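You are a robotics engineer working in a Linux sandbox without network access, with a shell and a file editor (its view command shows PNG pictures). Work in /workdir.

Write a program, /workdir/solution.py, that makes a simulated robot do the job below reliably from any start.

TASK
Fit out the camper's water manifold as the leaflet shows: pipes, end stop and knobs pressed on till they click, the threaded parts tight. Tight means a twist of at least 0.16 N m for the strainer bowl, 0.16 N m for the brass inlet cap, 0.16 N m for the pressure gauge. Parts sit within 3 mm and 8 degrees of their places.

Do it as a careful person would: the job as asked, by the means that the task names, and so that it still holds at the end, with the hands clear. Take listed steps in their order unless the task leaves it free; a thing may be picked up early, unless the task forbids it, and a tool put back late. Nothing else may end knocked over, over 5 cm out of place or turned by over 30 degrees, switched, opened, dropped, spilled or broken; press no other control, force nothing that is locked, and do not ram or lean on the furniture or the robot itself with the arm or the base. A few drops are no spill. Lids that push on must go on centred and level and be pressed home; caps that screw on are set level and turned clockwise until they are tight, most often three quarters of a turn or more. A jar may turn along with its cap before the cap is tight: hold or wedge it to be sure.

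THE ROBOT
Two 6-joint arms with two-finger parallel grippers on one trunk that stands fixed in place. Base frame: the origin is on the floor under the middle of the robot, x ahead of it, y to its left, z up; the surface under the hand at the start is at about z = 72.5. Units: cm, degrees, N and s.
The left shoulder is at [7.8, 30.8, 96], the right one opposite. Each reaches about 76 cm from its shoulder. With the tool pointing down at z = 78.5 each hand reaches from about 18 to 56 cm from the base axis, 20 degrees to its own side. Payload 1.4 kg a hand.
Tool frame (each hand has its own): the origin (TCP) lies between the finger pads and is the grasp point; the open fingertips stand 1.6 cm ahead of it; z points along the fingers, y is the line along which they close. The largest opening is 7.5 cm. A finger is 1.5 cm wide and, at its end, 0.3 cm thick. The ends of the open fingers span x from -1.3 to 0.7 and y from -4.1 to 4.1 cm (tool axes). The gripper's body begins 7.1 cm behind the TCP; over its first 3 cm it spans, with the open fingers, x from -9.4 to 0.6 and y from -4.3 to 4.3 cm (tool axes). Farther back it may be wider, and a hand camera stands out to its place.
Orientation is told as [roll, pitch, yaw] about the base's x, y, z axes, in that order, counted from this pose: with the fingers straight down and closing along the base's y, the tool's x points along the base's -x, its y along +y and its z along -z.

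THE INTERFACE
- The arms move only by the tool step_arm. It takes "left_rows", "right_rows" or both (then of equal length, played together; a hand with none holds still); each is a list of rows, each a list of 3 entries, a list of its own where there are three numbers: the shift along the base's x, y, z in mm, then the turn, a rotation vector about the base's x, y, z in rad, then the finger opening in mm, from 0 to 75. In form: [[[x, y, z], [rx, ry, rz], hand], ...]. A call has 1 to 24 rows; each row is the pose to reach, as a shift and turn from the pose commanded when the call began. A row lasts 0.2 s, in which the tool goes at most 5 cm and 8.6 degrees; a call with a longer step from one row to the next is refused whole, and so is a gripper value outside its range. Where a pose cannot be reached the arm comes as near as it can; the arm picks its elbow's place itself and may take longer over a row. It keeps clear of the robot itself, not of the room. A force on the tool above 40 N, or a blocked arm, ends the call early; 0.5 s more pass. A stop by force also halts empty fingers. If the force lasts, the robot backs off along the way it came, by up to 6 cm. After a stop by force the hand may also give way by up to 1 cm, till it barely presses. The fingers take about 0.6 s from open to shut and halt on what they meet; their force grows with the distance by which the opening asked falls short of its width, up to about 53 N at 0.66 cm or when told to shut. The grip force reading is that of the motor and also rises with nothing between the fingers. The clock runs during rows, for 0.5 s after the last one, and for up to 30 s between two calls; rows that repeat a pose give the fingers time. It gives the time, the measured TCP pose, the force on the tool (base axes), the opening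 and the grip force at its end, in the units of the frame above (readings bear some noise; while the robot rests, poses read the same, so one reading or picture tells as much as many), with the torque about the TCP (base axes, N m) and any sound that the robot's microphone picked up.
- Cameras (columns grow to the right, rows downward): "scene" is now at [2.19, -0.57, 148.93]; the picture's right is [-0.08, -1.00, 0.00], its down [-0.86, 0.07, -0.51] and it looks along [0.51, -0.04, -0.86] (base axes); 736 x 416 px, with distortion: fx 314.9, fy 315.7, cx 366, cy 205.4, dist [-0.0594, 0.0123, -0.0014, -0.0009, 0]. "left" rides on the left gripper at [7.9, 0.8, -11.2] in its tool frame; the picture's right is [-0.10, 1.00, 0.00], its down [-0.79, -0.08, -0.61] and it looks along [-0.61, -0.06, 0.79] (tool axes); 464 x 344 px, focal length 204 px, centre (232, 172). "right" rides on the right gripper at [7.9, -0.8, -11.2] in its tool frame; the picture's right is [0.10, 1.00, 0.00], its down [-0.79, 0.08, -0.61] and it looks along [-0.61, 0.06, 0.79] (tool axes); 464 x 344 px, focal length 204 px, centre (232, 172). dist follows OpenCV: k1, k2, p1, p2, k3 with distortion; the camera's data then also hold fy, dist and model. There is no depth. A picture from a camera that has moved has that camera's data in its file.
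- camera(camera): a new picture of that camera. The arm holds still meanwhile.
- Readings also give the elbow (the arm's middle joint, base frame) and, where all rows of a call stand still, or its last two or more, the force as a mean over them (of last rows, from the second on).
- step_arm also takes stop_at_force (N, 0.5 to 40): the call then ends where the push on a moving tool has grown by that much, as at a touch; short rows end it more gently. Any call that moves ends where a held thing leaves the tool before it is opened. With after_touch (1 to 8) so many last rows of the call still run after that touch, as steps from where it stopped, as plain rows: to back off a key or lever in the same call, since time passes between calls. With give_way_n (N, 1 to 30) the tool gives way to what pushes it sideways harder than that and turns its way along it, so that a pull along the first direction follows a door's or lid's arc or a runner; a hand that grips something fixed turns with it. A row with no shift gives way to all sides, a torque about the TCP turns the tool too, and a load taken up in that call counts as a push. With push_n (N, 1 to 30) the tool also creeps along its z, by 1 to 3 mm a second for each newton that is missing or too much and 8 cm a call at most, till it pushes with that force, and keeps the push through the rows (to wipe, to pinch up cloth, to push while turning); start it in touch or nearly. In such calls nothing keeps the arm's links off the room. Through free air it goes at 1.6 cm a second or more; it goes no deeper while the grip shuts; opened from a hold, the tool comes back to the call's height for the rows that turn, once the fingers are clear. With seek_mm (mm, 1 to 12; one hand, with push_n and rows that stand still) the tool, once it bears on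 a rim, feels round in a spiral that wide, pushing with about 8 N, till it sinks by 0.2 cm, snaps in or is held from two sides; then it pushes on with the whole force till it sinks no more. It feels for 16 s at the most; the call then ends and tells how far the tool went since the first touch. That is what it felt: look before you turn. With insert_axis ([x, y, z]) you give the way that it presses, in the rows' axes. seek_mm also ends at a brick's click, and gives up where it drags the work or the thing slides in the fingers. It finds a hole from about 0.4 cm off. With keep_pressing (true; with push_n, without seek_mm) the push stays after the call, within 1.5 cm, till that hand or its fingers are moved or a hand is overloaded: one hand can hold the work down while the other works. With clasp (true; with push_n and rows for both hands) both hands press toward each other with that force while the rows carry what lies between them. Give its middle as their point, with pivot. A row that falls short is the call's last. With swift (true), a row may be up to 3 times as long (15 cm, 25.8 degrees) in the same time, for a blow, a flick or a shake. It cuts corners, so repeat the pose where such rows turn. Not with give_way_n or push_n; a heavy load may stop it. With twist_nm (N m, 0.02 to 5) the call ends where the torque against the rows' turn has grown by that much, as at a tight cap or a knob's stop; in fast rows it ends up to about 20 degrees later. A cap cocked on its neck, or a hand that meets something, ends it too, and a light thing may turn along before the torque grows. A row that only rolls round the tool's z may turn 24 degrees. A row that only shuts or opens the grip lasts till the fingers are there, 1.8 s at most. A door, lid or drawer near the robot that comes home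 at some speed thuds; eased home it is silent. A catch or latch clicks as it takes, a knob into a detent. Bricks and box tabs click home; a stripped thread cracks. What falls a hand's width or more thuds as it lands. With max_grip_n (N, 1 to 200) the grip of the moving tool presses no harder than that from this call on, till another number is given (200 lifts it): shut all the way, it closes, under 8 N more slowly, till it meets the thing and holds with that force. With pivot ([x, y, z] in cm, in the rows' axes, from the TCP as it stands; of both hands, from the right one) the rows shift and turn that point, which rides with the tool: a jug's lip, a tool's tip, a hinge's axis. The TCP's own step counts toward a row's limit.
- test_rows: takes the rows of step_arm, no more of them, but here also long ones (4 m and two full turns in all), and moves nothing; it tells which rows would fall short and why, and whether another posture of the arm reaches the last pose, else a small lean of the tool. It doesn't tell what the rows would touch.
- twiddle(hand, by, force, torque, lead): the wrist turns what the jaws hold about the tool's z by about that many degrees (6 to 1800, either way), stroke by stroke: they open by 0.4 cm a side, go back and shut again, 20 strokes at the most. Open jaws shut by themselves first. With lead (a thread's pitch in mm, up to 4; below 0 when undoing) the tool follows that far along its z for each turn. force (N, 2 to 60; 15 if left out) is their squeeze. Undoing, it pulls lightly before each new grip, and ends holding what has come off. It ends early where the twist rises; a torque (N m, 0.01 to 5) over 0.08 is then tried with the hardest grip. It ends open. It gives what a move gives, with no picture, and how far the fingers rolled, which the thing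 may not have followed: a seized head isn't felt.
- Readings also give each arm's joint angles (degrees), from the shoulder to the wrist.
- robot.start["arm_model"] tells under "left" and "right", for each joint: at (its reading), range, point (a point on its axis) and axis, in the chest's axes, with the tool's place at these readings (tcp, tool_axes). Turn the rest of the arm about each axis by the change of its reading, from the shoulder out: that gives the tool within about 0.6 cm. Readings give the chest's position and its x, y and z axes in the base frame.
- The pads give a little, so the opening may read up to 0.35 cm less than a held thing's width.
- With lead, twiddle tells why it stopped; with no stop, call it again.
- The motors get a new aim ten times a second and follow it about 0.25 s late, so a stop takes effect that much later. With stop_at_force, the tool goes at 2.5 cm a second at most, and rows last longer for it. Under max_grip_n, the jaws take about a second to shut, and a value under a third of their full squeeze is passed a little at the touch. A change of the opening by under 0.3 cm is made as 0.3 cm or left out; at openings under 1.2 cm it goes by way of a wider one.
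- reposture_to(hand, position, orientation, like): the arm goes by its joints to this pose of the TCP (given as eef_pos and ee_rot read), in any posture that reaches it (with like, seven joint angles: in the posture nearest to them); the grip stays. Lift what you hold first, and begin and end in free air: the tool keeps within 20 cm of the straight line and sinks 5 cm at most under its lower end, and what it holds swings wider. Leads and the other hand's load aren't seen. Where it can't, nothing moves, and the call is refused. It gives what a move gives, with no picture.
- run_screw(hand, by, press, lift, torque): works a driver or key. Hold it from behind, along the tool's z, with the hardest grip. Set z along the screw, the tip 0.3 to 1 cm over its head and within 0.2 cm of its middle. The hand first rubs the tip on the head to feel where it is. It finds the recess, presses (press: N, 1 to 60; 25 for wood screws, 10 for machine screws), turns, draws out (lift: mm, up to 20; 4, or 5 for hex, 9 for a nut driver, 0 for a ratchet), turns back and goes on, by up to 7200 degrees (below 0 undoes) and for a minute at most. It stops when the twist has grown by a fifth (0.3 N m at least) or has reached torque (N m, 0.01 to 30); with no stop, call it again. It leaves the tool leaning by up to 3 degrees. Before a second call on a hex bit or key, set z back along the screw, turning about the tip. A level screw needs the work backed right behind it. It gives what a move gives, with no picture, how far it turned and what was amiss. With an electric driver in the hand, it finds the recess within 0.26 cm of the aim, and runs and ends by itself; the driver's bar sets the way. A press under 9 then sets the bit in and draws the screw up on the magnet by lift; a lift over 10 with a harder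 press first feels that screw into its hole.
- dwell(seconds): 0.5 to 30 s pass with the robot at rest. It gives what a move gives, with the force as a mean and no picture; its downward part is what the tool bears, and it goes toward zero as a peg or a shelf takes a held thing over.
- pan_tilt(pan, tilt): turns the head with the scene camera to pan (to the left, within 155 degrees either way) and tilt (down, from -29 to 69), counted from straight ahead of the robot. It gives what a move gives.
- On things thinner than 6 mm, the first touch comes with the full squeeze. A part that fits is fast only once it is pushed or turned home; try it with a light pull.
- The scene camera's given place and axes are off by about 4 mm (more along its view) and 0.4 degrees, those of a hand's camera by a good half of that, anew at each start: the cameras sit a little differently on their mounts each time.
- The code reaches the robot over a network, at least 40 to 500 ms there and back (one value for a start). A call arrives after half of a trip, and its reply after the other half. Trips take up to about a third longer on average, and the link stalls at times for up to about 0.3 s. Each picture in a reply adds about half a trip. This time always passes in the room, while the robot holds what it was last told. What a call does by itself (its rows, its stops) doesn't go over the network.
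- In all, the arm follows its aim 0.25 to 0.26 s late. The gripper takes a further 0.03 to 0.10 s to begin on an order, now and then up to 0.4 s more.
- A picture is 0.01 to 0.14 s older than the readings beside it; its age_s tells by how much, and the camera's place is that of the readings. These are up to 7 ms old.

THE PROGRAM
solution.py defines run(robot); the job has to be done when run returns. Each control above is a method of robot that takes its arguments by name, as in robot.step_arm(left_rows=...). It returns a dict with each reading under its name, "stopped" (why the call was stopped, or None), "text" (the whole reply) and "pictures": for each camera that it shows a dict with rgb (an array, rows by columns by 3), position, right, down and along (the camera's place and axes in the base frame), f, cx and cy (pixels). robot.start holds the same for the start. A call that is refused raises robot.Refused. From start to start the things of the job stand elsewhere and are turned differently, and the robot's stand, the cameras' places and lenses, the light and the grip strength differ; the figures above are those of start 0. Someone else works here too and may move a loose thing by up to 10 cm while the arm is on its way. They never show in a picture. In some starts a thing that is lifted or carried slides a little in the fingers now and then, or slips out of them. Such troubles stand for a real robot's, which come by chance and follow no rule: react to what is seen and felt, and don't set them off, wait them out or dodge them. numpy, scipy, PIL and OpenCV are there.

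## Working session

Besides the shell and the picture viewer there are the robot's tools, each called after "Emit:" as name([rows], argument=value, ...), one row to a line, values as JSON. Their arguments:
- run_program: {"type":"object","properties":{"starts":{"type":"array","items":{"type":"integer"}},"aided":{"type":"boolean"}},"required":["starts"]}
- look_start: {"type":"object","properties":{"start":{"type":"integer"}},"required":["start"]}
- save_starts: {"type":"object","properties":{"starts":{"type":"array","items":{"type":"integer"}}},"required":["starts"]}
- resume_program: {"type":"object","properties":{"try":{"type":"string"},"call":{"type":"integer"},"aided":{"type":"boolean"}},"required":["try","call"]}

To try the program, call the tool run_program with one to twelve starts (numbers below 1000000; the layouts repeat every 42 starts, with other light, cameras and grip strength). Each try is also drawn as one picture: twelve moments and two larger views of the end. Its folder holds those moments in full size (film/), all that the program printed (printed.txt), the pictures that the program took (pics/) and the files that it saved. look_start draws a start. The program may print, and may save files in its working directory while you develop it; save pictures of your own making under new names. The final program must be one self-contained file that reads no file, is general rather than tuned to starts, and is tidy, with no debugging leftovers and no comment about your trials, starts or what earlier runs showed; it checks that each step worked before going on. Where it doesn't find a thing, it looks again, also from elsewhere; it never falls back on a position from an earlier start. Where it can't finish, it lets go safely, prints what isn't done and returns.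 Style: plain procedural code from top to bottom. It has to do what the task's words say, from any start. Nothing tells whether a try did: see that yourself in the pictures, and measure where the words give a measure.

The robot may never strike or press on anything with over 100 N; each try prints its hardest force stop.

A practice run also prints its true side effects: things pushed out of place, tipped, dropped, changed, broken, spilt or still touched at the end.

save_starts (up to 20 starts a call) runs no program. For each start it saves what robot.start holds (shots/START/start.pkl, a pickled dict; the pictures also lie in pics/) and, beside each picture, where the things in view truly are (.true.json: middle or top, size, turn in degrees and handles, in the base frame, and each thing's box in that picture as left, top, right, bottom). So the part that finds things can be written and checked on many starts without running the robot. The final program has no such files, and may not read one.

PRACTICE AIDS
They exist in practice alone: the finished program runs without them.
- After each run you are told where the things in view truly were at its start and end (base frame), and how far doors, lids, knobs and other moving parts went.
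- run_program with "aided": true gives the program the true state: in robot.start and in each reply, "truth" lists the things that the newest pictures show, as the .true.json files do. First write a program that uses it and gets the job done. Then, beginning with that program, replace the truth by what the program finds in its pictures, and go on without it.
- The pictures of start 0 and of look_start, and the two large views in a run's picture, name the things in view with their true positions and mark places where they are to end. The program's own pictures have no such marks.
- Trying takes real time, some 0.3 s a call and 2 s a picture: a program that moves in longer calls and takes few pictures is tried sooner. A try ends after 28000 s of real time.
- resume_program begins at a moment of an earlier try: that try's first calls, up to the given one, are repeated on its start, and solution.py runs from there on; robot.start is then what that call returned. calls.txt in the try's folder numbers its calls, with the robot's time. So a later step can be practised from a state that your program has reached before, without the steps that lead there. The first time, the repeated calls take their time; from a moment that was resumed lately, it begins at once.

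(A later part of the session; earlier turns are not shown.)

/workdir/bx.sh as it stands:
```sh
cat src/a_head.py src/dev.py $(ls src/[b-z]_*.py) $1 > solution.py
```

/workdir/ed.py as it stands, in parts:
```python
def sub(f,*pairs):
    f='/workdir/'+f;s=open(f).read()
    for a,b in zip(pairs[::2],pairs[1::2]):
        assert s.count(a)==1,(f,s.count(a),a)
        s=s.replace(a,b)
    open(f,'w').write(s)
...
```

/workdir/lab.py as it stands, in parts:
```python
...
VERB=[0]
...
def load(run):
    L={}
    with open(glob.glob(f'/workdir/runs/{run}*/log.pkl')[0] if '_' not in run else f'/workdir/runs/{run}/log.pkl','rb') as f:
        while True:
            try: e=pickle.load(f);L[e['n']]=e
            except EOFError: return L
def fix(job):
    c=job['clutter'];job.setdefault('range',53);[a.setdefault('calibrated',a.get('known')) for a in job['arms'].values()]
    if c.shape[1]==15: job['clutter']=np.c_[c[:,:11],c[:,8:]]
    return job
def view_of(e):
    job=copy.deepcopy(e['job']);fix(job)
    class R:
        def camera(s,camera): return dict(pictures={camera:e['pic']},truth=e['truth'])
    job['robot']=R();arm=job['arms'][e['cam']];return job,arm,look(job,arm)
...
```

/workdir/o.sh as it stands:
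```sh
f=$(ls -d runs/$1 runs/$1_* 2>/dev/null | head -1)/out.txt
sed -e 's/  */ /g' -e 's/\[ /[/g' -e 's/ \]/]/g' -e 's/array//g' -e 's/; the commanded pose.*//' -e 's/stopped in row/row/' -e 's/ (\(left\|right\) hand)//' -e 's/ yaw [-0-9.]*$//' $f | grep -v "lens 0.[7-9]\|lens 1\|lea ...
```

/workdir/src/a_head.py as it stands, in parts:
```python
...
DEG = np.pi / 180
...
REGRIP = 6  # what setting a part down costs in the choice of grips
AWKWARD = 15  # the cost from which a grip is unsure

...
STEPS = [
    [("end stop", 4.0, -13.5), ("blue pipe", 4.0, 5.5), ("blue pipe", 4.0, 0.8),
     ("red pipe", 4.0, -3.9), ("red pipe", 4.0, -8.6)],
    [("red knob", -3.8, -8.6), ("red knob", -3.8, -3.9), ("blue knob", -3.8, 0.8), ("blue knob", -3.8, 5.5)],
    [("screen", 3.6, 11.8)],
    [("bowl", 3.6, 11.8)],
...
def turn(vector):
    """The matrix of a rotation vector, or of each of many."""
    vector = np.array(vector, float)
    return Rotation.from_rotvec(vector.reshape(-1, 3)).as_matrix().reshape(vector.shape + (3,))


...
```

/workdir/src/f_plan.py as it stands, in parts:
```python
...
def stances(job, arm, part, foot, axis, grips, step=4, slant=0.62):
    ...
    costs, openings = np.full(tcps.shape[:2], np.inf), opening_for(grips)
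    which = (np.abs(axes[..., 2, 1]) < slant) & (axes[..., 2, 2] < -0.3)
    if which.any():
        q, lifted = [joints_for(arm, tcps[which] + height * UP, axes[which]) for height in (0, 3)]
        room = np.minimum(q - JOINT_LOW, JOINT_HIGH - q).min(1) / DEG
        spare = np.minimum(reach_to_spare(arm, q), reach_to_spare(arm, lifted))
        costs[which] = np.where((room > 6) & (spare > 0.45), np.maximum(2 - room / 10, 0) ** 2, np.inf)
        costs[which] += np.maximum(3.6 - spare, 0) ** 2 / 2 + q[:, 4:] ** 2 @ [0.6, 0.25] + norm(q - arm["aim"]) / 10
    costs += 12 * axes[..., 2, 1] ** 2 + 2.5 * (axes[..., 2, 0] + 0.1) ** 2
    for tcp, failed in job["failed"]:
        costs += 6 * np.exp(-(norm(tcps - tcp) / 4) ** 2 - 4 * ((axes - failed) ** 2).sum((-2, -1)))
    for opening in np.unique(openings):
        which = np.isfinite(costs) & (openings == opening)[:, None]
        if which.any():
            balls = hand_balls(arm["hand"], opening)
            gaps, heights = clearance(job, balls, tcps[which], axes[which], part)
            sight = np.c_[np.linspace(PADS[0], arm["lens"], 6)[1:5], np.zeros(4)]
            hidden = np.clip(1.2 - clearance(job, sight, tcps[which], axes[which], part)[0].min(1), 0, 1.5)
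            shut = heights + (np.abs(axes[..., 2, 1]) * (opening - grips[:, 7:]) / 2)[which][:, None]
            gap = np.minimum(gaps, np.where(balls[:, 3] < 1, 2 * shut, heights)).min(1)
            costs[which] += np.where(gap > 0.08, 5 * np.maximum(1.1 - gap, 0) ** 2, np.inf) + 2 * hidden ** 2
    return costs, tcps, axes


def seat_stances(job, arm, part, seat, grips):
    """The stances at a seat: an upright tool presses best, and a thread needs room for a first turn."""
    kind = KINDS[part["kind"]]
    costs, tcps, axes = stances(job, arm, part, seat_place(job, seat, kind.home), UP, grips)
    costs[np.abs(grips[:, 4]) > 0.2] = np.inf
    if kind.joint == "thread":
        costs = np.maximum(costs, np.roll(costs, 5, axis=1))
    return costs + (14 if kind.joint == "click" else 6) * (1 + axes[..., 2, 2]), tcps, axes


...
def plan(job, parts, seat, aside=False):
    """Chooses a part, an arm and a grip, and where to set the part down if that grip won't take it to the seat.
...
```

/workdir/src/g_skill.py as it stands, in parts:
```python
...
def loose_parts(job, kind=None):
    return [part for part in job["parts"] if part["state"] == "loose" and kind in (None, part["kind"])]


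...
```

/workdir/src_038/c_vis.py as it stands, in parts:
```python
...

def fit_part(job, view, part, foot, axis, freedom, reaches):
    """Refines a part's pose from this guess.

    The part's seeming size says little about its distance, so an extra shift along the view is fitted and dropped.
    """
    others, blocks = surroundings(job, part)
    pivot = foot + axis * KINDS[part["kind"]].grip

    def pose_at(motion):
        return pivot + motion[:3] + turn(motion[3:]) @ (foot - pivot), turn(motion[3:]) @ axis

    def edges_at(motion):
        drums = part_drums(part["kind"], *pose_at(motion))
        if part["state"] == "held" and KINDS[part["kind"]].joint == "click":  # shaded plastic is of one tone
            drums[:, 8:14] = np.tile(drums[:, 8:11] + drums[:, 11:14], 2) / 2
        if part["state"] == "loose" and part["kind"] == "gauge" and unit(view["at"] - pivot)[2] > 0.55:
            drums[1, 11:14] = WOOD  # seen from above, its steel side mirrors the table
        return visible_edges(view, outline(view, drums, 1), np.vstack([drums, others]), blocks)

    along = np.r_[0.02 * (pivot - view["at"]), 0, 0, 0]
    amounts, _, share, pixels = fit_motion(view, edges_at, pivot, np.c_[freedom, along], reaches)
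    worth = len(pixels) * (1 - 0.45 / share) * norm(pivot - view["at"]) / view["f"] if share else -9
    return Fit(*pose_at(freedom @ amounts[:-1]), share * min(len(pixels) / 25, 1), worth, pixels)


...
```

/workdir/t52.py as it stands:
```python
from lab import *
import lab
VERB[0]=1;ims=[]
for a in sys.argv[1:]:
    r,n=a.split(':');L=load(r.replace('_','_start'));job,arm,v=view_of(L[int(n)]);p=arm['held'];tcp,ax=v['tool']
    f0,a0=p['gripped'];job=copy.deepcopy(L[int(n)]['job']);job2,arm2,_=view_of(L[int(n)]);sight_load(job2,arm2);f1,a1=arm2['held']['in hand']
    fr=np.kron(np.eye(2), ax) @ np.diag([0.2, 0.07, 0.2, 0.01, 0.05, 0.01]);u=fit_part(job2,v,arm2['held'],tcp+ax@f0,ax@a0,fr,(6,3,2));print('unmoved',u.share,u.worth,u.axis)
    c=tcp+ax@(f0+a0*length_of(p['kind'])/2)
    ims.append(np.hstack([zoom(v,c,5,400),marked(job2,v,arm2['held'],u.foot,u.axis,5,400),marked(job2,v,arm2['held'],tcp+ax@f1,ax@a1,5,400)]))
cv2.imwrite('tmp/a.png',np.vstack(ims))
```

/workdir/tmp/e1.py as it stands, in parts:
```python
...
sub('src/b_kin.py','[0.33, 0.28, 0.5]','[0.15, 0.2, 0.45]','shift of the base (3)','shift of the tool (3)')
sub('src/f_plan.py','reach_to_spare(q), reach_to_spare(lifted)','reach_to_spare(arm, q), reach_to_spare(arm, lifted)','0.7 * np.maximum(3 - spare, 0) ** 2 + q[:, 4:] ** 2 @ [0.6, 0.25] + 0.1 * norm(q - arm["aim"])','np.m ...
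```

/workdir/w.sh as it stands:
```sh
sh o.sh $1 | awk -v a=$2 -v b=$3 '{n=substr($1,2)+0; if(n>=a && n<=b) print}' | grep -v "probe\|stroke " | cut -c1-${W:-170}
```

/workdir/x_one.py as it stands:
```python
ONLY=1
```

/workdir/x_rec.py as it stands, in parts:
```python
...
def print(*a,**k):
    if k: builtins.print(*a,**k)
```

```bash
cd /workdir && for s in 1032 1019 66; do echo == $s; W=190 sh w.sh 039_start$s 20 400 | grep -v "CALIB\|SURVEY\|>>"; done
```

```text
== 1032
[22] DRAG 0.15 [-0.34 -0.94 -0.] right [0.26 0.71 -0.66] [-0.82 -0.19 -0.53]
[22] PLAN ('end stop', 4.0, -13.5) right phi -84 y 0.0 pad 2.68 pick 15.76 total 28.32 from [67.34 -6.27] to (([40.62, -4.06, 73.26]), ([-0.86, -0.5 , 0.14]))
[25] sight end stop ax [-0.55 0.83 0.13] 0.77 0.63 True margin 0.32 | err [-2.6 -0.2 0.] tilt 81 71.9
[25] DRAG 0.17 [-0.34 -0.94 -0.] right [0.26 0.71 -0.66] [-0.82 -0.19 -0.53]
[25] DRAG 0.17 [-0.34 -0.94 -0.] right [0.26 0.71 -0.66] [-0.82 -0.19 -0.53]
[29] sight end stop ax [-0.52 0.84 0.15] 0.77 0.81 True margin 0.7 | err [-1.2 -1.1 0.2] tilt 81 71.9
[31] drag [-0.07 -0.08 -0.03]
[32] drag [-0.24 -0.05 -0.02]
[34] PLAN ('end stop', 4.0, -13.5) right phi -180 y 1.0 pad 2.9 pick 12.04 total 26.74 from [65.76 -10.99] to (([47.62, -48.94, 73.26]), ([-0.86, 0.5 , 0.14]))
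[37] sight end stop ax [-0.75 0.65 0.13] 0.75 0.72 True margin 0.1 | err [-1.4 1.2 0.1] tilt 81 71.7
[40] sight end stop ax [-0.78 0.61 0.13] 0.78 0.76 True margin 0.58 | err [-2.1 0.4 0.1] tilt 81 71.7
[40] DRAG 0.18 [-0.17 -0.98 -0.] right [0.13 0.74 -0.66] [-0.78 -0.33 -0.53]
[40] DRAG 0.18 [-0.17 -0.98 -0.] right [0.13 0.74 -0.66] [-0.78 -0.33 -0.53]
[44] sight end stop ax [-0.77 0.61 0.17] 0.78 0.74 True margin 0.98 | err [-2.1 0.9 0.2] tilt 81 71.7
[46] drag [-0.04 0.16 0.29]
[47] drag [0.15 -0.27 0.15]
[49] DRAG 0.22 [-0.17 -0.98 -0.] right [0.12 0.66 -0.74] [-0.79 -0.39 -0.47]
[49] PLAN ('end stop', 4.0, -13.5) right phi -48 y 0.48 pad 5.17 pick 17.0 total 30.99 from [65.18 -13.09] to (([47.62, -48.94, 73.26]), ([-0.86, 0.5 , 0.14]))
[53] sight end stop ax [-0.77 0.61 0.17] 0 0.0 True margin 8.73 | err [-5.8 -17.4 0.7] tilt 81 71.7
[53] SETBACK the end stop is not where it was seen
[57] DRAG 0.0 [-0.17 -0.98 -0.] right [0.12 0.66 -0.74] [-0.79 -0.39 -0.47]
[57] DRAG 0.0 [-0.17 -0.98 -0.] right [0.12 0.66 -0.74] [-0.79 -0.39 -0.47]
[61] sight end stop ax [-0.9 0.41 0.16] 0.69 0.67 True margin 0.21 | err [-1.9 1.6 0.3] tilt 81 71.7
[63] drag [-0.16 0.04 -0.47]
[64] drag [-0.04 -0.09 -0.47]
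[66] DRAG 0.15 [-0.34 -0.94 -0.] right [0.16 0.44 -0.88] [-0.88 -0.34 -0.33]
[66] DRAG 0.15 [-0.34 -0.94 -0.] right [0.16 0.44 -0.88] [-0.88 -0.34 -0.33]
[69] sight end stop ax [-0.98 0.16 0.14] 0.67 0.44 True margin 0.07 | err [-1.9 0.6 0.7] tilt 81 71.9
[71] settle [-7.48 -2.16 -0.81] 0.13 -60.71
[71] drag [-0.75 -0.22 -0.08]
[72] settle [-6.8 -1.48 -0.11] 0.14 -60.71
[72] drag [-0.68 -0.15 -0.01]
[74] PLAN ('end stop', 4.0, -13.5) right phi -60 y 0.0 pad 2.25 pick 7.98 total 19.02 from [64.04 -17.95] to None
[78] sight end stop ax [-0.99 -0.09 0.13] 0.74 0.55 True margin 0.19 | err [-2.7 0.2 -0.6] tilt 81 71.7
[81] sight end stop ax [-0.99 -0.09 0.13] 0.75 0.63 True margin 0.48 | err [-2.4 0.8 -0.8] tilt 81 71.7
[81] PLAN ('end stop', 4.0, -13.5) right phi -48 y 0.0 pad 1.89 pick 4.81 total 12.51 from [65.73 -18.15] to None
[84] sight end stop ax [-0.99 -0.1 0.13] 0.73 0.54 True margin 0.72 | err [-1.9 1.1 -1.] tilt 81 71.7
[88] low end stop ax [-0.98 -0.13 0.14] 0.57 by [0.19 0.23 1.08] 0.09 | err [-1.6 0.8 0.3] tilt 81 71.7
[93] stage 3.6 0.0 [0.59 1.15 1.02]
[99] load end stop ax [1.6 7.3] 0.65 slid [-1.45 -0.14 -3.06] | err [-2.2 -0.9 -0.2] tilt 1 79.1
[101] load end stop ax [2.2 12.7] 0.76 slid [-3.06 -1.33 -11.58] MULTI | err [-3.8 -4.1 2.7] tilt 8 78.5
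[101] SETBACK the end stop has turned in the fingers
[105] load end stop ax [-0.86 0.49 0.14] 0.02 slid [-0. 0.08 0.02] | err [-3.5 -3.6 5.6] tilt 62 71.7
[106] settle [-0.26 -0.21 10.67] 0.19 6.82
[110] PLAN ('end stop', 4.0, -13.5) right phi -32 y 0.0 pad 0.39 pick 2.03 total 6.47 from [47.88 -47.96] to None
[114] sight end stop ax [-0.88 0.45 0.15] 0.77 0.71 False margin 0.26 | err [-3.8 -2.5 0.] tilt 81 71.7
[118] low end stop ax [-0.88 0.45 0.15] 0.92 by [3.1 -1.1 -2.09] 0.0 | err [-0.7 -3.5 -2.1] tilt 81 71.7
[125] load end stop ax [0.5 0.4] 0.96 slid [-0.76 0.65 0.43] | err [-1.3 1.8 -3.2] tilt 2 79.3
[128] load end stop ax [0.1 -0.1] 0.83 slid [-0.69 0.59 0.39] | err [-0.5 1.6 -3.4] tilt 1 78.9
[131] entered 2 [-1.39 -0.12 -10.28]
[139] pressed 20.0 1 [-4.08 -4.92 -10.34] [-1.1, 0.0, 17.5]
[143] SITS end stop ax [-0.1 0.1] 1.0 [-0.12 0.48 -0.5] | err [-2.6 2.1 -0.6] tilt 0 76.1
== 1019
[22] DRAG 1.04 [-0.34 0.94 -0.] left [0.26 -0.71 -0.66] [0.82 -0.19 0.53]
[22] PLAN ('end stop', 4.0, -13.5) right phi 120 y 0.25 pad 7.29 pick 20.88 total 36.92 from [64.35 0.34] to (([37.06, -32.38, 73.26]), ([0.5 , -0.86, 0.14]))
[25] sight end stop ax [0.96 -0.21 0.18] 0.75 0.63 True margin 0.24 | err [2.4 -10. -0.5] tilt 81 71.9
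[25] DRAG 1.21 [-0.17 0.98 -0.] left [0.14 -0.82 -0.56] [0.77 -0.27 0.59]
[25] PLAN ('end stop', 4.0, -13.5) right phi 120 y 0.48 pad 8.46 pick 22.67 total 38.97 from [64.02 0.09] to (([37.06, -32.38, 73.26]), ([0.5 , -0.86, 0.14]))
[28] sight end stop ax [0.96 -0.22 0.17] 0.77 0.6 True margin 0.49 | err [2. -10. -0.3] tilt 81 71.9
[33] low end stop ax [0.96 -0.21 0.19] 0.65 by [0.99 -0.4 -1.] 0.55 | err [3. -10.3 -1.] tilt 81 71.9
[37] stage 4.1 0.65 [0.44 -0.71 -0.12]
[39] stage 3.7 0.53 [-1.22 -0.26 0.8]
[41] stage 3.3 0.42 [-0.9 0.65 2.41]
[43] stage 2.9 0.0 [0.47 1.53 1.82]
[44] grasp 0.0 2.74
[45] SETBACK the fingers did not get hold of the end stop
[49] DRAG 0.32 [-0.17 0.98 -0.] left [0.13 -0.74 -0.66] [0.78 -0.33 0.53]
[49] PLAN ('end stop', 4.0, -13.5) left phi 108 y 0.0 pad 2.53 pick 17.53 total 32.86 from [63.37 2.6] to (([42. , 37.13, 73.26]), ([0. , 0.99, 0.14]))
[53] sight end stop ax [0.89 0.42 0.15] 0.76 0.77 True margin 0.23 | err [1.6 -10.4 -0.4] tilt 81 71.7
[57] low end stop ax [0.89 0.42 0.15] 0.0 by [0. 0. 0.] 0.39 | err [1.6 -10.4 -0.4] tilt 81 71.7
[60] stage 3.6 0.28 [0.35 -0.94 1.27]
[62] stage 3.2 0.18 [0.32 -0.78 1.09]
[64] stage 2.8 0.09 [0.66 -1.31 1.58]
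[66] stage 2.4 0.0 [1.47 -0.48 1.95]
[72] load end stop ax [0. 0.99 0.11] 0.54 slid [1.33 -0.04 -0.61] | err [6.3 -12. 2.7] tilt 84 72.3
[75] PLAN ('end stop', 4.0, -13.5) left phi 48 y 0.0 pad 0.0 pick 1.81 total 8.0 from [42.11 37.22] to None
[78] sight end stop ax [0.01 0.99 0.15] 0.74 0.83 False margin 0.36 | err [6.2 -12.2 0.] tilt 81 72.1
[82] low end stop ax [0.02 0.99 0.16] 0.71 by [0.2 0.44 1.09] 0.0 | err [6.5 -11.7 1.1] tilt 81 72.1
[89] load end stop ax [0.1 -0.2] 0.88 slid [0.04 -0.23 -0.71] | err [4. -10.4 -0.3] tilt 0 79.1
[92] load end stop ax [0. -0.2] 0.9 slid [0.06 -0.19 -0.79] | err [4.8 -10.7 -0.6] tilt 1 78.5
[98] entered 5 [0.31 -0.71 -10.88]
[106] pressed 20.0 1 [-5.06 4.02 -11.4] [3.6, -3.0, 17.4]
[110] SITS end stop ax [-1.7 1.8] 0.82 [0.17 -0.44 -0.34] | err [3.9 -9. -0.5] tilt 0 76.1
== 66
[21] DRAG 0.15 [-0.34 -0.94 -0.] right [0.26 0.71 -0.66] [-0.82 -0.19 -0.53]
[21] DRAG 0.15 [-0.34 -0.94 -0.] right [0.26 0.71 -0.66] [-0.82 -0.19 -0.53]
[25] sight end stop ax [-0.56 0.81 0.16] 0.78 0.82 True margin 0.33 | err [2.5 -2. -0.1] tilt 81 71.9
[28] drag [0.03 0.03 0.25]
[29] drag [0.11 -0.02 0.04]
[31] PLAN ('end stop', 4.0, -13.5) right phi -180 y 1.0 pad 2.9 pick 11.21 total 25.64 from [66.2 -11.03] to (([40.62, -5.06, 73.26]), ([-0.86, -0.5 , 0.14]))
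[34] sight end stop ax [-0.83 0.54 0.16] 0.73 0.67 True margin 0.15 | err [4. -2.1 -0.] tilt 81 71.7
[34] DRAG 0.09 [-0.17 -0.98 -0.] right [0.13 0.74 -0.66] [-0.78 -0.33 -0.53]
[34] DRAG 0.09 [-0.17 -0.98 -0.] right [0.13 0.74 -0.66] [-0.78 -0.33 -0.53]
[37] sight end stop ax [-0.81 0.56 0.17] 0.77 0.78 True margin 0.53 | err [2.3 -1.9 -0.2] tilt 81 71.7
[39] drag [-0.1 0.14 -0.1]
[40] drag [0.13 0.1 0.57]
[42] DRAG 0.17 [-0.17 -0.98 -0.] right [0.1 0.56 -0.82] [-0.8 -0.45 -0.41]
[42] PLAN ('end stop', 4.0, -13.5) right phi -48 y 0.48 pad 5.17 pick 15.84 total 29.57 from [65.59 -12.97] to (([46.62, -48.94, 73.26]), ([-0.86, 0.5 , 0.14]))
[46] sight end stop ax [-0.81 0.56 0.17] 0 0.0 True margin 8.73 | err [-0.4 -18.1 0.8] tilt 81 71.7
[46] SETBACK the end stop is not where it was seen
[50] PLAN ('end stop', 4.0, -13.5) right phi 112 y 0.0 pad 0.68 pick 10.92 total 27.64 from [61.86 -9.45] to (([38.94, -42.38, 73.26]), ([-0.5 , -0.86, 0.14]))
[54] sight end stop ax [-0.98 0.14 0.14] 0.52 0.52 True margin 0.1 | err [1.9 -4.2 0.1] tilt 81 71.7
[57] sight end stop ax [-0.98 0.1 0.15] 0.76 0.67 True margin 0.44 | err [1.9 -3.5 0.2] tilt 81 71.7
[57] DRAG 0.0 [-0.17 -0.98 -0.] right [0.12 0.66 -0.74] [-0.79 -0.39 -0.47]
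[57] DRAG 0.0 [-0.17 -0.98 -0.] right [0.12 0.66 -0.74] [-0.79 -0.39 -0.47]
[60] sight end stop ax [-0.98 0.13 0.15] 0.71 0.58 True margin 0.62 | err [2.9 -2.3 0.2] tilt 81 71.7
[62] drag [0.08 -0.11 0.03]
[63] drag [0.1 -0.09 -0.02]
[65] PLAN ('end stop', 4.0, -13.5) right phi -60 y 0.48 pad 5.44 pick 12.99 total 26.4 from [65.37 -15.5] to (([46.62, -48.94, 73.26]), ([-0.86, 0.5 , 0.14]))
[69] sight end stop ax [-0.99 -0.09 0.15] 0.7 0.53 True margin 0.09 | err [1.8 -3.1 0.4] tilt 81 71.7
[72] sight end stop ax [-0.99 -0.1 0.14] 0.79 0.55 True margin 0.34 | err [2.6 -2.7 0.1] tilt 81 71.7
[72] PLAN ('end stop', 4.0, -13.5) right phi -52 y 0.0 pad 2.02 pick 11.48 total 20.09 from [66.32 -14.09] to None
[75] sight end stop ax [-0.99 -0.06 0.14] 0 0.34 True margin 9.53 | err [2.1 -3.3 0.1] tilt 81 71.7
[75] SETBACK the end stop is not where it was seen
[79] PLAN ('end stop', 4.0, -13.5) right phi -52 y 0.0 pad 0.56 pick 14.53 total 23.36 from [66.52 -14.3] to None
[83] sight end stop ax [-0.99 -0.03 0.14] 0.67 0.57 True margin 0.11 | err [2.8 -3.7 0.] tilt 81 71.7
[86] sight end stop ax [-0.98 -0.12 0.14] 0.77 0.52 True margin 0.37 | err [2.4 -4.3 0.2] tilt 81 71.7
[86] PLAN ('end stop', 4.0, -13.5) right phi -52 y 0.0 pad 0.56 pick 16.07 total 24.95 from [66.3 -14.21] to None
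[89] sight end stop ax [-0.98 -0.12 0.15] 0 0.5 True margin 9.51 | err [1.7 -4.4 0.1] tilt 81 71.7
[93] low end stop ax [-0.98 -0.12 0.15] 0.0 by [0. 0. 0.] 0.1 | err [1.7 -4.4 0.1] tilt 81 71.7
[96] stage 3.6 0.09 [-0.01 0.41 0.22]
[98] stage 3.2 0.05 [-1.03 0.7 0.15]
[100] stage 2.8 0.01 [0.03 0.9 1.54]
[102] stage 2.4 0.0 [-0.69 0.68 0.61]
[108] load end stop ax [1. 6.8] 0.57 slid [-2.07 -0.46 -4.28] | err [1.7 -4.9 1.1] tilt 1 79.2
[112] load end stop ax [0.7 2.8] 0.51 slid [-1.53 -0.75 -8.24] MULTI | err [1.2 -7.7 2.9] tilt 7 78.1
[127] NOT entered [-1.62 2.11 2.71]
[128] pull [-0.17 0.03 0.44]
[129] load end stop ax [0.9 4.4] 0.71 slid [-0.37 0.63 -3.41] | err [1.3 -8.5 4.4] tilt 8 77.8
[144] NOT entered [-3.42 3.53 4.32]
[145] pull [-0.17 0.07 0.51]
[146] load end stop ax [-0. -2.6] 0.53 slid [0.2 0.39 -1.85] | err [0.5 -6.7 4.] tilt 11 77.7
[161] NOT entered [-3.18 1.46 3.26]
[162] pull [-0.18 -0.01 0.51]
[163] load end stop ax [0.3 -2.4] 0.43 slid [1.01 -0.31 0.5] | err [0.2 -4.8 3.2] tilt 6 77.9
[163] SETBACK the end stop would not go onto its seat
[167] load end stop ax [-0.86 0.49 0.16] 0.02 slid [0.91 -0.12 0.64] | err [0. -5. 3.9] tilt 78 72.0
[168] settle [3.82 -2.45 4.49] 0.2 -21.77
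[172] PLAN ('end stop', 4.0, -13.5) right phi -56 y 0.0 pad 0.59 pick 1.27 total 11.18 from [59.43 -49.12] to None
[175] sight end stop ax [-0.8 0.58 0.14] 0.76 0.23 False margin 0.25 | err [2. -6. -0.8] tilt 81 71.7
[179] low end stop ax [-0.82 0.56 0.14] 0.31 by [0.54 1.81 -0.13] 0.0 | err [2.2 -4.6 -1.] tilt 81 71.7
[187] load end stop ax [0.2 0.9] 0.62 slid [-1.16 -0.12 -1.06] | err [1.6 -2.4 0.8] tilt 2 79.3
[189] load end stop ax [0.9 6.9] 0.51 slid [-2.63 0.05 -5.75] | err [1.7 -5.7 2.2] tilt 2 78.4
[204] NOT entered [-2.92 2.6 1.35]
[205] pull [-0.11 -0.01 0.47]
[206] load end stop ax [-0.8 -7.6] 0.39 slid [-0.9 -0.07 0.09] | err [2.3 -2.5 0.2] tilt 8 78.0
[209] entered 2 [0.77 -0.61 -10.17]
[215] pressed 15.0 1 [-1.08 -0.2 -5.96] [2.0, 0.3, 13.1]
[219] SITS end stop ax [1.7 3.2] 0.85 [-0.97 -2.06 -0.1] | err [0.9 -2.8 -0.2] tilt 0 76.1
```

```bash
cd /workdir && export OMP_NUM_THREADS=1 && sed -i 's/sight_load(job2,arm2)/sight_load(job2,arm2,4)/' t52.py && python t52.py 039_1032:99 039_66:108 039_66:189; W=190 sh w.sh 039_start11 20 110 | grep -v "CALIB\|SURVEY\|>>\|stage"
```

```text
load end stop ax [1.7 7.3] 0.6533333333333333 slid [-1.45 -0.14 -3.06]  | err [-2.  -0.8 -0.3] tilt 1 79.1 yaw -47.0
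unmoved 0.6533333333333333 1.0490577826419634 [0.03 0.13 0.99]
load end stop ax [1.1 6.8] 0.547945205479452 slid [-2.03 -0.41 -4.33]  | err [ 1.9 -5.   1.2] tilt 1 79.2 yaw 121.0
unmoved 0.5694444444444444 0.6049335948606385 [0.02 0.12 0.99]
load end stop ax [0.9 6.9] 0.5131578947368421 slid [-2.63  0.05 -5.75]  | err [ 1.7 -5.7  2.2] tilt 2 78.4 yaw 140.0
unmoved 0.5131578947368421 0.3352976696808352 [0.02 0.12 0.99]
[22] DRAG 0.15 [-0.34 0.94 -0.] left [0.26 -0.71 -0.66] [0.82 -0.19 0.53]
[22] DRAG 0.15 [-0.34 0.94 -0.] left [0.26 -0.71 -0.66] [0.82 -0.19 0.53]
[28] sight end stop ax [0.95 -0.28 0.14] 0.8 0.64 True margin 0.33 | err [-0.9 0.2 0.1] tilt 81 71.9
[31] drag [0.1 0.06 0.3]
[32] drag [-0.13 -0.08 -0.04]
[34] DRAG 1.01 [0. 1. -0.] left [-0. -0.75 -0.66] [0.71 -0.46 0.53]
[34] PLAN ('end stop', 4.0, -13.5) left phi 120 y -0.48 pad 5.44 pick 16.39 total 31.72 from [62. 5.95] to (([41.06, 41.62, 73.26]), ([0.5 , -0.86, 0.14]))
[38] sight end stop ax [0.99 -0.07 0.15] 0.67 0.73 True margin 0.07 | err [-1.4 1.9 -0.4] tilt 81 71.7
[41] sight end stop ax [0.99 -0.07 0.13] 0.79 0.69 True margin 0.43 | err [-0.5 1.5 -0.5] tilt 81 71.7
[41] DRAG 0.18 [-0.34 0.94 -0.] left [0.26 -0.71 -0.66] [0.82 -0.19 0.53]
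[41] DRAG 0.18 [-0.34 0.94 -0.] left [0.26 -0.71 -0.66] [0.82 -0.19 0.53]
[44] sight end stop ax [0.98 0.03 0.2] 0.78 0.78 True margin 0.86 | err [0.4 -1. -1.2] tilt 81 71.7
[46] drag [-0.06 -0.02 -0.01]
[47] drag [0.15 -0.04 0.24]
[49] PLAN ('end stop', 4.0, -13.5) left phi 108 y 0.0 pad 2.53 pick 13.59 total 28.7 from [62.38 7.55] to (([41.06, 41.62, 73.26]), ([0.5 , -0.86, 0.14]))
[53] sight end stop ax [0.92 0.37 0.14] 0.69 0.82 True margin 0.13 | err [-1.5 1.4 -0.1] tilt 81 71.7
[56] sight end stop ax [0.94 0.33 0.13] 0.77 0.61 True margin 0.49 | err [0.6 1.1 -0.5] tilt 81 71.7
[60] sight end stop ax [0.91 0.38 0.17] 0.8 0.64 True margin 0.75 | err [0.6 0.9 -1.3] tilt 81 71.7
[64] low end stop ax [0.91 0.38 0.18] 0.7 by [0.56 0.02 -0.38] 0.33 | err [1.1 1. -1.5] tilt 81 71.7
[79] load end stop ax [0.49 -0.87 0.09] 0.58 slid [2.13 0.38 -0.31] | err [3.2 3.5 2.4] tilt 82 72.4
[82] PLAN ('end stop', 4.0, -13.5) left phi 48 y 0.0 pad 0.0 pick 1.58 total 7.78 from [41.36 41.68] to None
[85] sight end stop ax [0.47 -0.87 0.14] 0.77 0.35 False margin 0.18 | err [1.5 5.8 0.1] tilt 81 71.9
[89] low end stop ax [0.49 -0.86 0.13] 0.33 by [0.47 -1.14 0.85] 0.0 | err [2.3 4.8 0.8] tilt 81 71.9
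[96] load end stop ax [-1.3 1.1] 0.92 slid [-0.89 -0.41 -0.48] | err [2.2 1.2 -0.8] tilt 1 79.2
[99] load end stop ax [-0.1 0.1] 0.76 slid [-0.75 -0.35 -0.5] | err [1.9 1.1 -0.6] tilt 1 78.4
```

View /workdir/tmp/a.png

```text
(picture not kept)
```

```bash
cd /workdir && export OMP_NUM_THREADS=1 && cat lab.py | head -40 && cat > t56.py <<'E'
from lab import *
import glob,solution as S,inspect
src=inspect.getsource(S.fit_part).replace('part["state"] == "held" and','False and').replace('def fit_part','def fit2');exec(src,S.__dict__)
rows=[]
for d in sorted(glob.glob('runs/03[1-9]_start*/log.pkl')):
    r=d.split('/')[1]
    try: L=load(r)
    except Exception as e: continue
    k=0
    for n,e in L.items():
        if e['cam']=='scene' or not e['truth']: continue
        p=e['job']['arms'][e['cam']]['held']
        if not p or p['kind']!='end stop': continue
        job,arm,v=view_of(e);p=arm['held'];tcp,ax=v['tool'];f0,a0=p['gripped']
        if (ax@a0)[2]<.9: continue
        T=[t for t in e['truth'] if t['name']=='end stop']
        if not T: continue
        fr=np.kron(np.eye(2), ax) @ np.diag([0.2, 0.07, 0.2, 0.01, 0.05, 0.01]);o=[]
        for f in (S.fit_part,S.fit2):
            u=f(job,v,p,tcp+ax@f0,ax@a0,fr,(6,3,2));o+=[u.share,np.arccos(u.axis[2])/DEG-T[0]['tilt'],10*(u.foot[2]+u.axis[2]*1.89-T[0]['centre'][2])]
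        rows.append([np.arctan2(-p['grip'][3],-p['grip'][5])/DEG,*o])
R=np.array(rows)
for a,b in ((-90,-45),(-45,-30),(-30,-15),(-15,15),(15,35),(35,90)):
    m=(R[:,0]>=a)&(R[:,0]<b)
    if m.any(): print(a,b,m.sum(),'one: share %.2f tilt %.1f z %.1f | two: share %.2f tilt %.1f z %.1f'%tuple(np.where([1,0,0,1,0,0],R[m,1:].mean(0),np.sqrt((R[m,1:]**2).mean(0)))))
E
timeout 560 python t56.py
```

```text
import os,sys,glob,json
for _f in sorted(glob.glob('/workdir/src/[a-z]_*.py'))[:1]+['/workdir/src/dev.py']+sorted(glob.glob('/workdir/src/[a-z]_*.py'))[1:]: exec(compile(open(_f).read(),_f,'exec'))
import mont
VERB=[0]
def trace(*a):
    if VERB[0]: print(*a)
def load(run):
    L={}
    with open(glob.glob(f'/workdir/runs/{run}*/log.pkl')[0] if '_' not in run else f'/workdir/runs/{run}/log.pkl','rb') as f:
        while True:
            try: e=pickle.load(f);L[e['n']]=e
            except EOFError: return L
def fix(job):
    c=job['clutter'];job.setdefault('range',53);[a.setdefault('calibrated',a.get('known')) for a in job['arms'].values()]
    if c.shape[1]==15: job['clutter']=np.c_[c[:,:11],c[:,8:]]
    return job
def view_of(e):
    job=copy.deepcopy(e['job']);fix(job)
    class R:
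        def camera(s,camera): return dict(pictures={camera:e['pic']},truth=e['truth'])
    job['robot']=R();arm=job['arms'][e['cam']];return job,arm,look(job,arm)
def trace_picture(job,cam,r): TRUTH[0]=r['truth'] or []
def zoom(view,c,half=3.2,size=400,pts=(),rot=True):
    p=project(view,np.array(c,float));h=half*view['f']/np.linalg.norm(c-view['at']);s=size/2/h*(-1 if rot else 1)
    M=np.array([[s,0,size/2-s*p[0]],[0,s,size/2-s*p[1]]]);im=np.clip(cv2.warpAffine(view['image'],M,(size,size),flags=cv2.INTER_CUBIC),0,255).astype(np.uint8)[...,::-1].copy()
    for P,col in zip(pts,[(0,255,0),(255,0,255),(0,255,255),(255,255,0)]):
        if len(P):
            for u in project(view,P)@M[:,:2].T+M[:,2]: cv2.circle(im,(int(u[0]*16),int(u[1]*16)),12,col,-1,cv2.LINE_AA,4)
    return im
def edge_pts(view,kind,foot,axis):
    d=part_drums(kind,foot,axis);return visible_edges(view,outline(view,d,1.5),d,[])[0]
NAMES={'blue pipe':'blue pipe','red pipe':'red pipe','end stop':'end stop','blue valve knob':'blue knob','red valve knob':'red knob','strainer screen':'screen','strainer bowl':'bowl','brass inlet cap':'cap','pressure gauge':'gauge'}
def layout(s):
    seen={}
    for f in glob.glob(f'/workdir/shots/{s}/pics/*.true.json'):
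        for t in json.load(open(f))['things']: seen[(t['name'],tuple(np.round(t['centre'])))]=t
    for f in glob.glob(f'/workdir/runs/014_start{s}/log.pkl'):
        for e in load(f'014_start{s}').values():
            for t in e['truth']: seen[(t['name'],tuple(np.round(t['centre'])))]=t
    return list(seen.values())
-90 -45 12 one: share 0.55 tilt 4.3 z 2.1 | two: share 0.72 tilt 4.1 z 2.1
-45 -30 61 one: share 0.68 tilt 1.1 z 2.2 | two: share 0.86 tilt 1.4 z 2.3
-15 15 1 one: share 0.31 tilt 25.7 z 9.0 | two: share 0.46 tilt 23.0 z 8.7
35 90 52 one: share 0.91 tilt 1.7 z 1.0 | two: share 0.84 tilt 4.2 z 0.7
```

```bash
cd /workdir && export OMP_NUM_THREADS=1 && python - <<'E'
from ed import *
sub('src/f_plan.py',
'''    costs += 12 * axes[..., 2, 1] ** 2 + 2.5 * (axes[..., 2, 0] + 0.1) ** 2
''','''    slants, skews = np.abs(axes[..., 2, 1]), np.abs(grips[:, 4:5] - grips[:, 4:5] ** 3)
    costs += slants * (12 * slants + 50 * skews) + 2.5 * (axes[..., 2, 0] + 0.1) ** 2
''',
'''(np.abs(axes[..., 2, 1]) * (opening - grips[:, 7:]) / 2)''','''(slants * (opening - grips[:, 7:]) / 2)''',
'''    """The stances at a seat: an upright tool presses best, and a thread needs room for a first turn."""
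''','''    """The stances at a seat: an upright tool presses best, and a thread needs room for a first turn.

    The camera judges a part poorly whose top leans past it.
    """
''',
'''    costs[np.abs(grips[:, 4]) > 0.2] = np.inf
''','''    costs[np.abs(grips[:, 4]) > 0.2] = np.inf
    costs[grips[:, 3] > 0.72] += 5
''')
sub('src/a_head.py','AWKWARD = 15','AWKWARD = 19')
E
sh bx.sh x_one.py; timeout 550 python mock.py 024_start9 | tail -5
cat > t57.py <<'E'
from lab import *
VERB[0]=1
for a in sys.argv[1:]:
    L=load(a.replace('_','_start'));es=[e for e in L.values() if e['cam']!='scene' and all(x['calibrated'] for x in e['job']['arms'].values())]
    job=fix(copy.deepcopy(es[0]['job']));print(a)
    plan(job,loose_parts(job,'end stop'),STEPS[0][0])
E
python t57.py 039_1032 039_66 039_1019 039_11 039_46 039_1012 039_60 039_1026 | cut -c1-140
```

```text
calls 62 54 s; not on: ['gauge', 'cap', 'bowl', 'blue knob', 'red knob', 'blue knob', 'red knob', 'red pipe', 'red pipe', 'blue pipe', 'blue pipe', 'screen']
039_1032
PLAN ('end stop', 4.0, -13.5) right phi -84 y 0.0 pad 2.680332840660425 pick 15.6508885090257 total 28.276451909956677 from [67.34 -6.27] to
039_66
DRAG 0.15156484158101413 [-0.34 -0.94 -0.  ] right [ 0.26  0.71 -0.66] [-0.82 -0.19 -0.53]
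039_1019
DRAG 1.0455736135847085 [-0.34 -0.94 -0.  ] right [ 0.26  0.71 -0.66] [-0.82 -0.19 -0.53]
PLAN ('end stop', 4.0, -13.5) right phi 120 y 0.24740395925452294 pad 7.288829919260894 pick 27.078436251400024 total 43.53702363743009 from
039_11
DRAG 0.15156433115327742 [-0.34  0.94 -0.  ] left [ 0.26 -0.71 -0.66] [ 0.82 -0.19  0.53]
039_46
DRAG 0.6777928725665124 [-0.34 -0.94 -0.  ] right [ 0.3   0.84 -0.45] [-0.77 -0.06 -0.63]
039_1012
PLAN ('end stop', 4.0, -13.5) right phi -24 y 0.4794255386042031 pad 4.62933750048499 pick 13.747450644650828 total 33.25290971675363 from [
039_60
DRAG 8.448197587650055e-05 [-1. -0. -0.] right [ 0.75  0.   -0.66] [0.66 0.   0.75]
039_1026
DRAG 1.3399142854282358e-05 [-0.98 -0.17 -0.  ] right [ 0.82  0.14 -0.56] [0.27 0.77 0.59]
```

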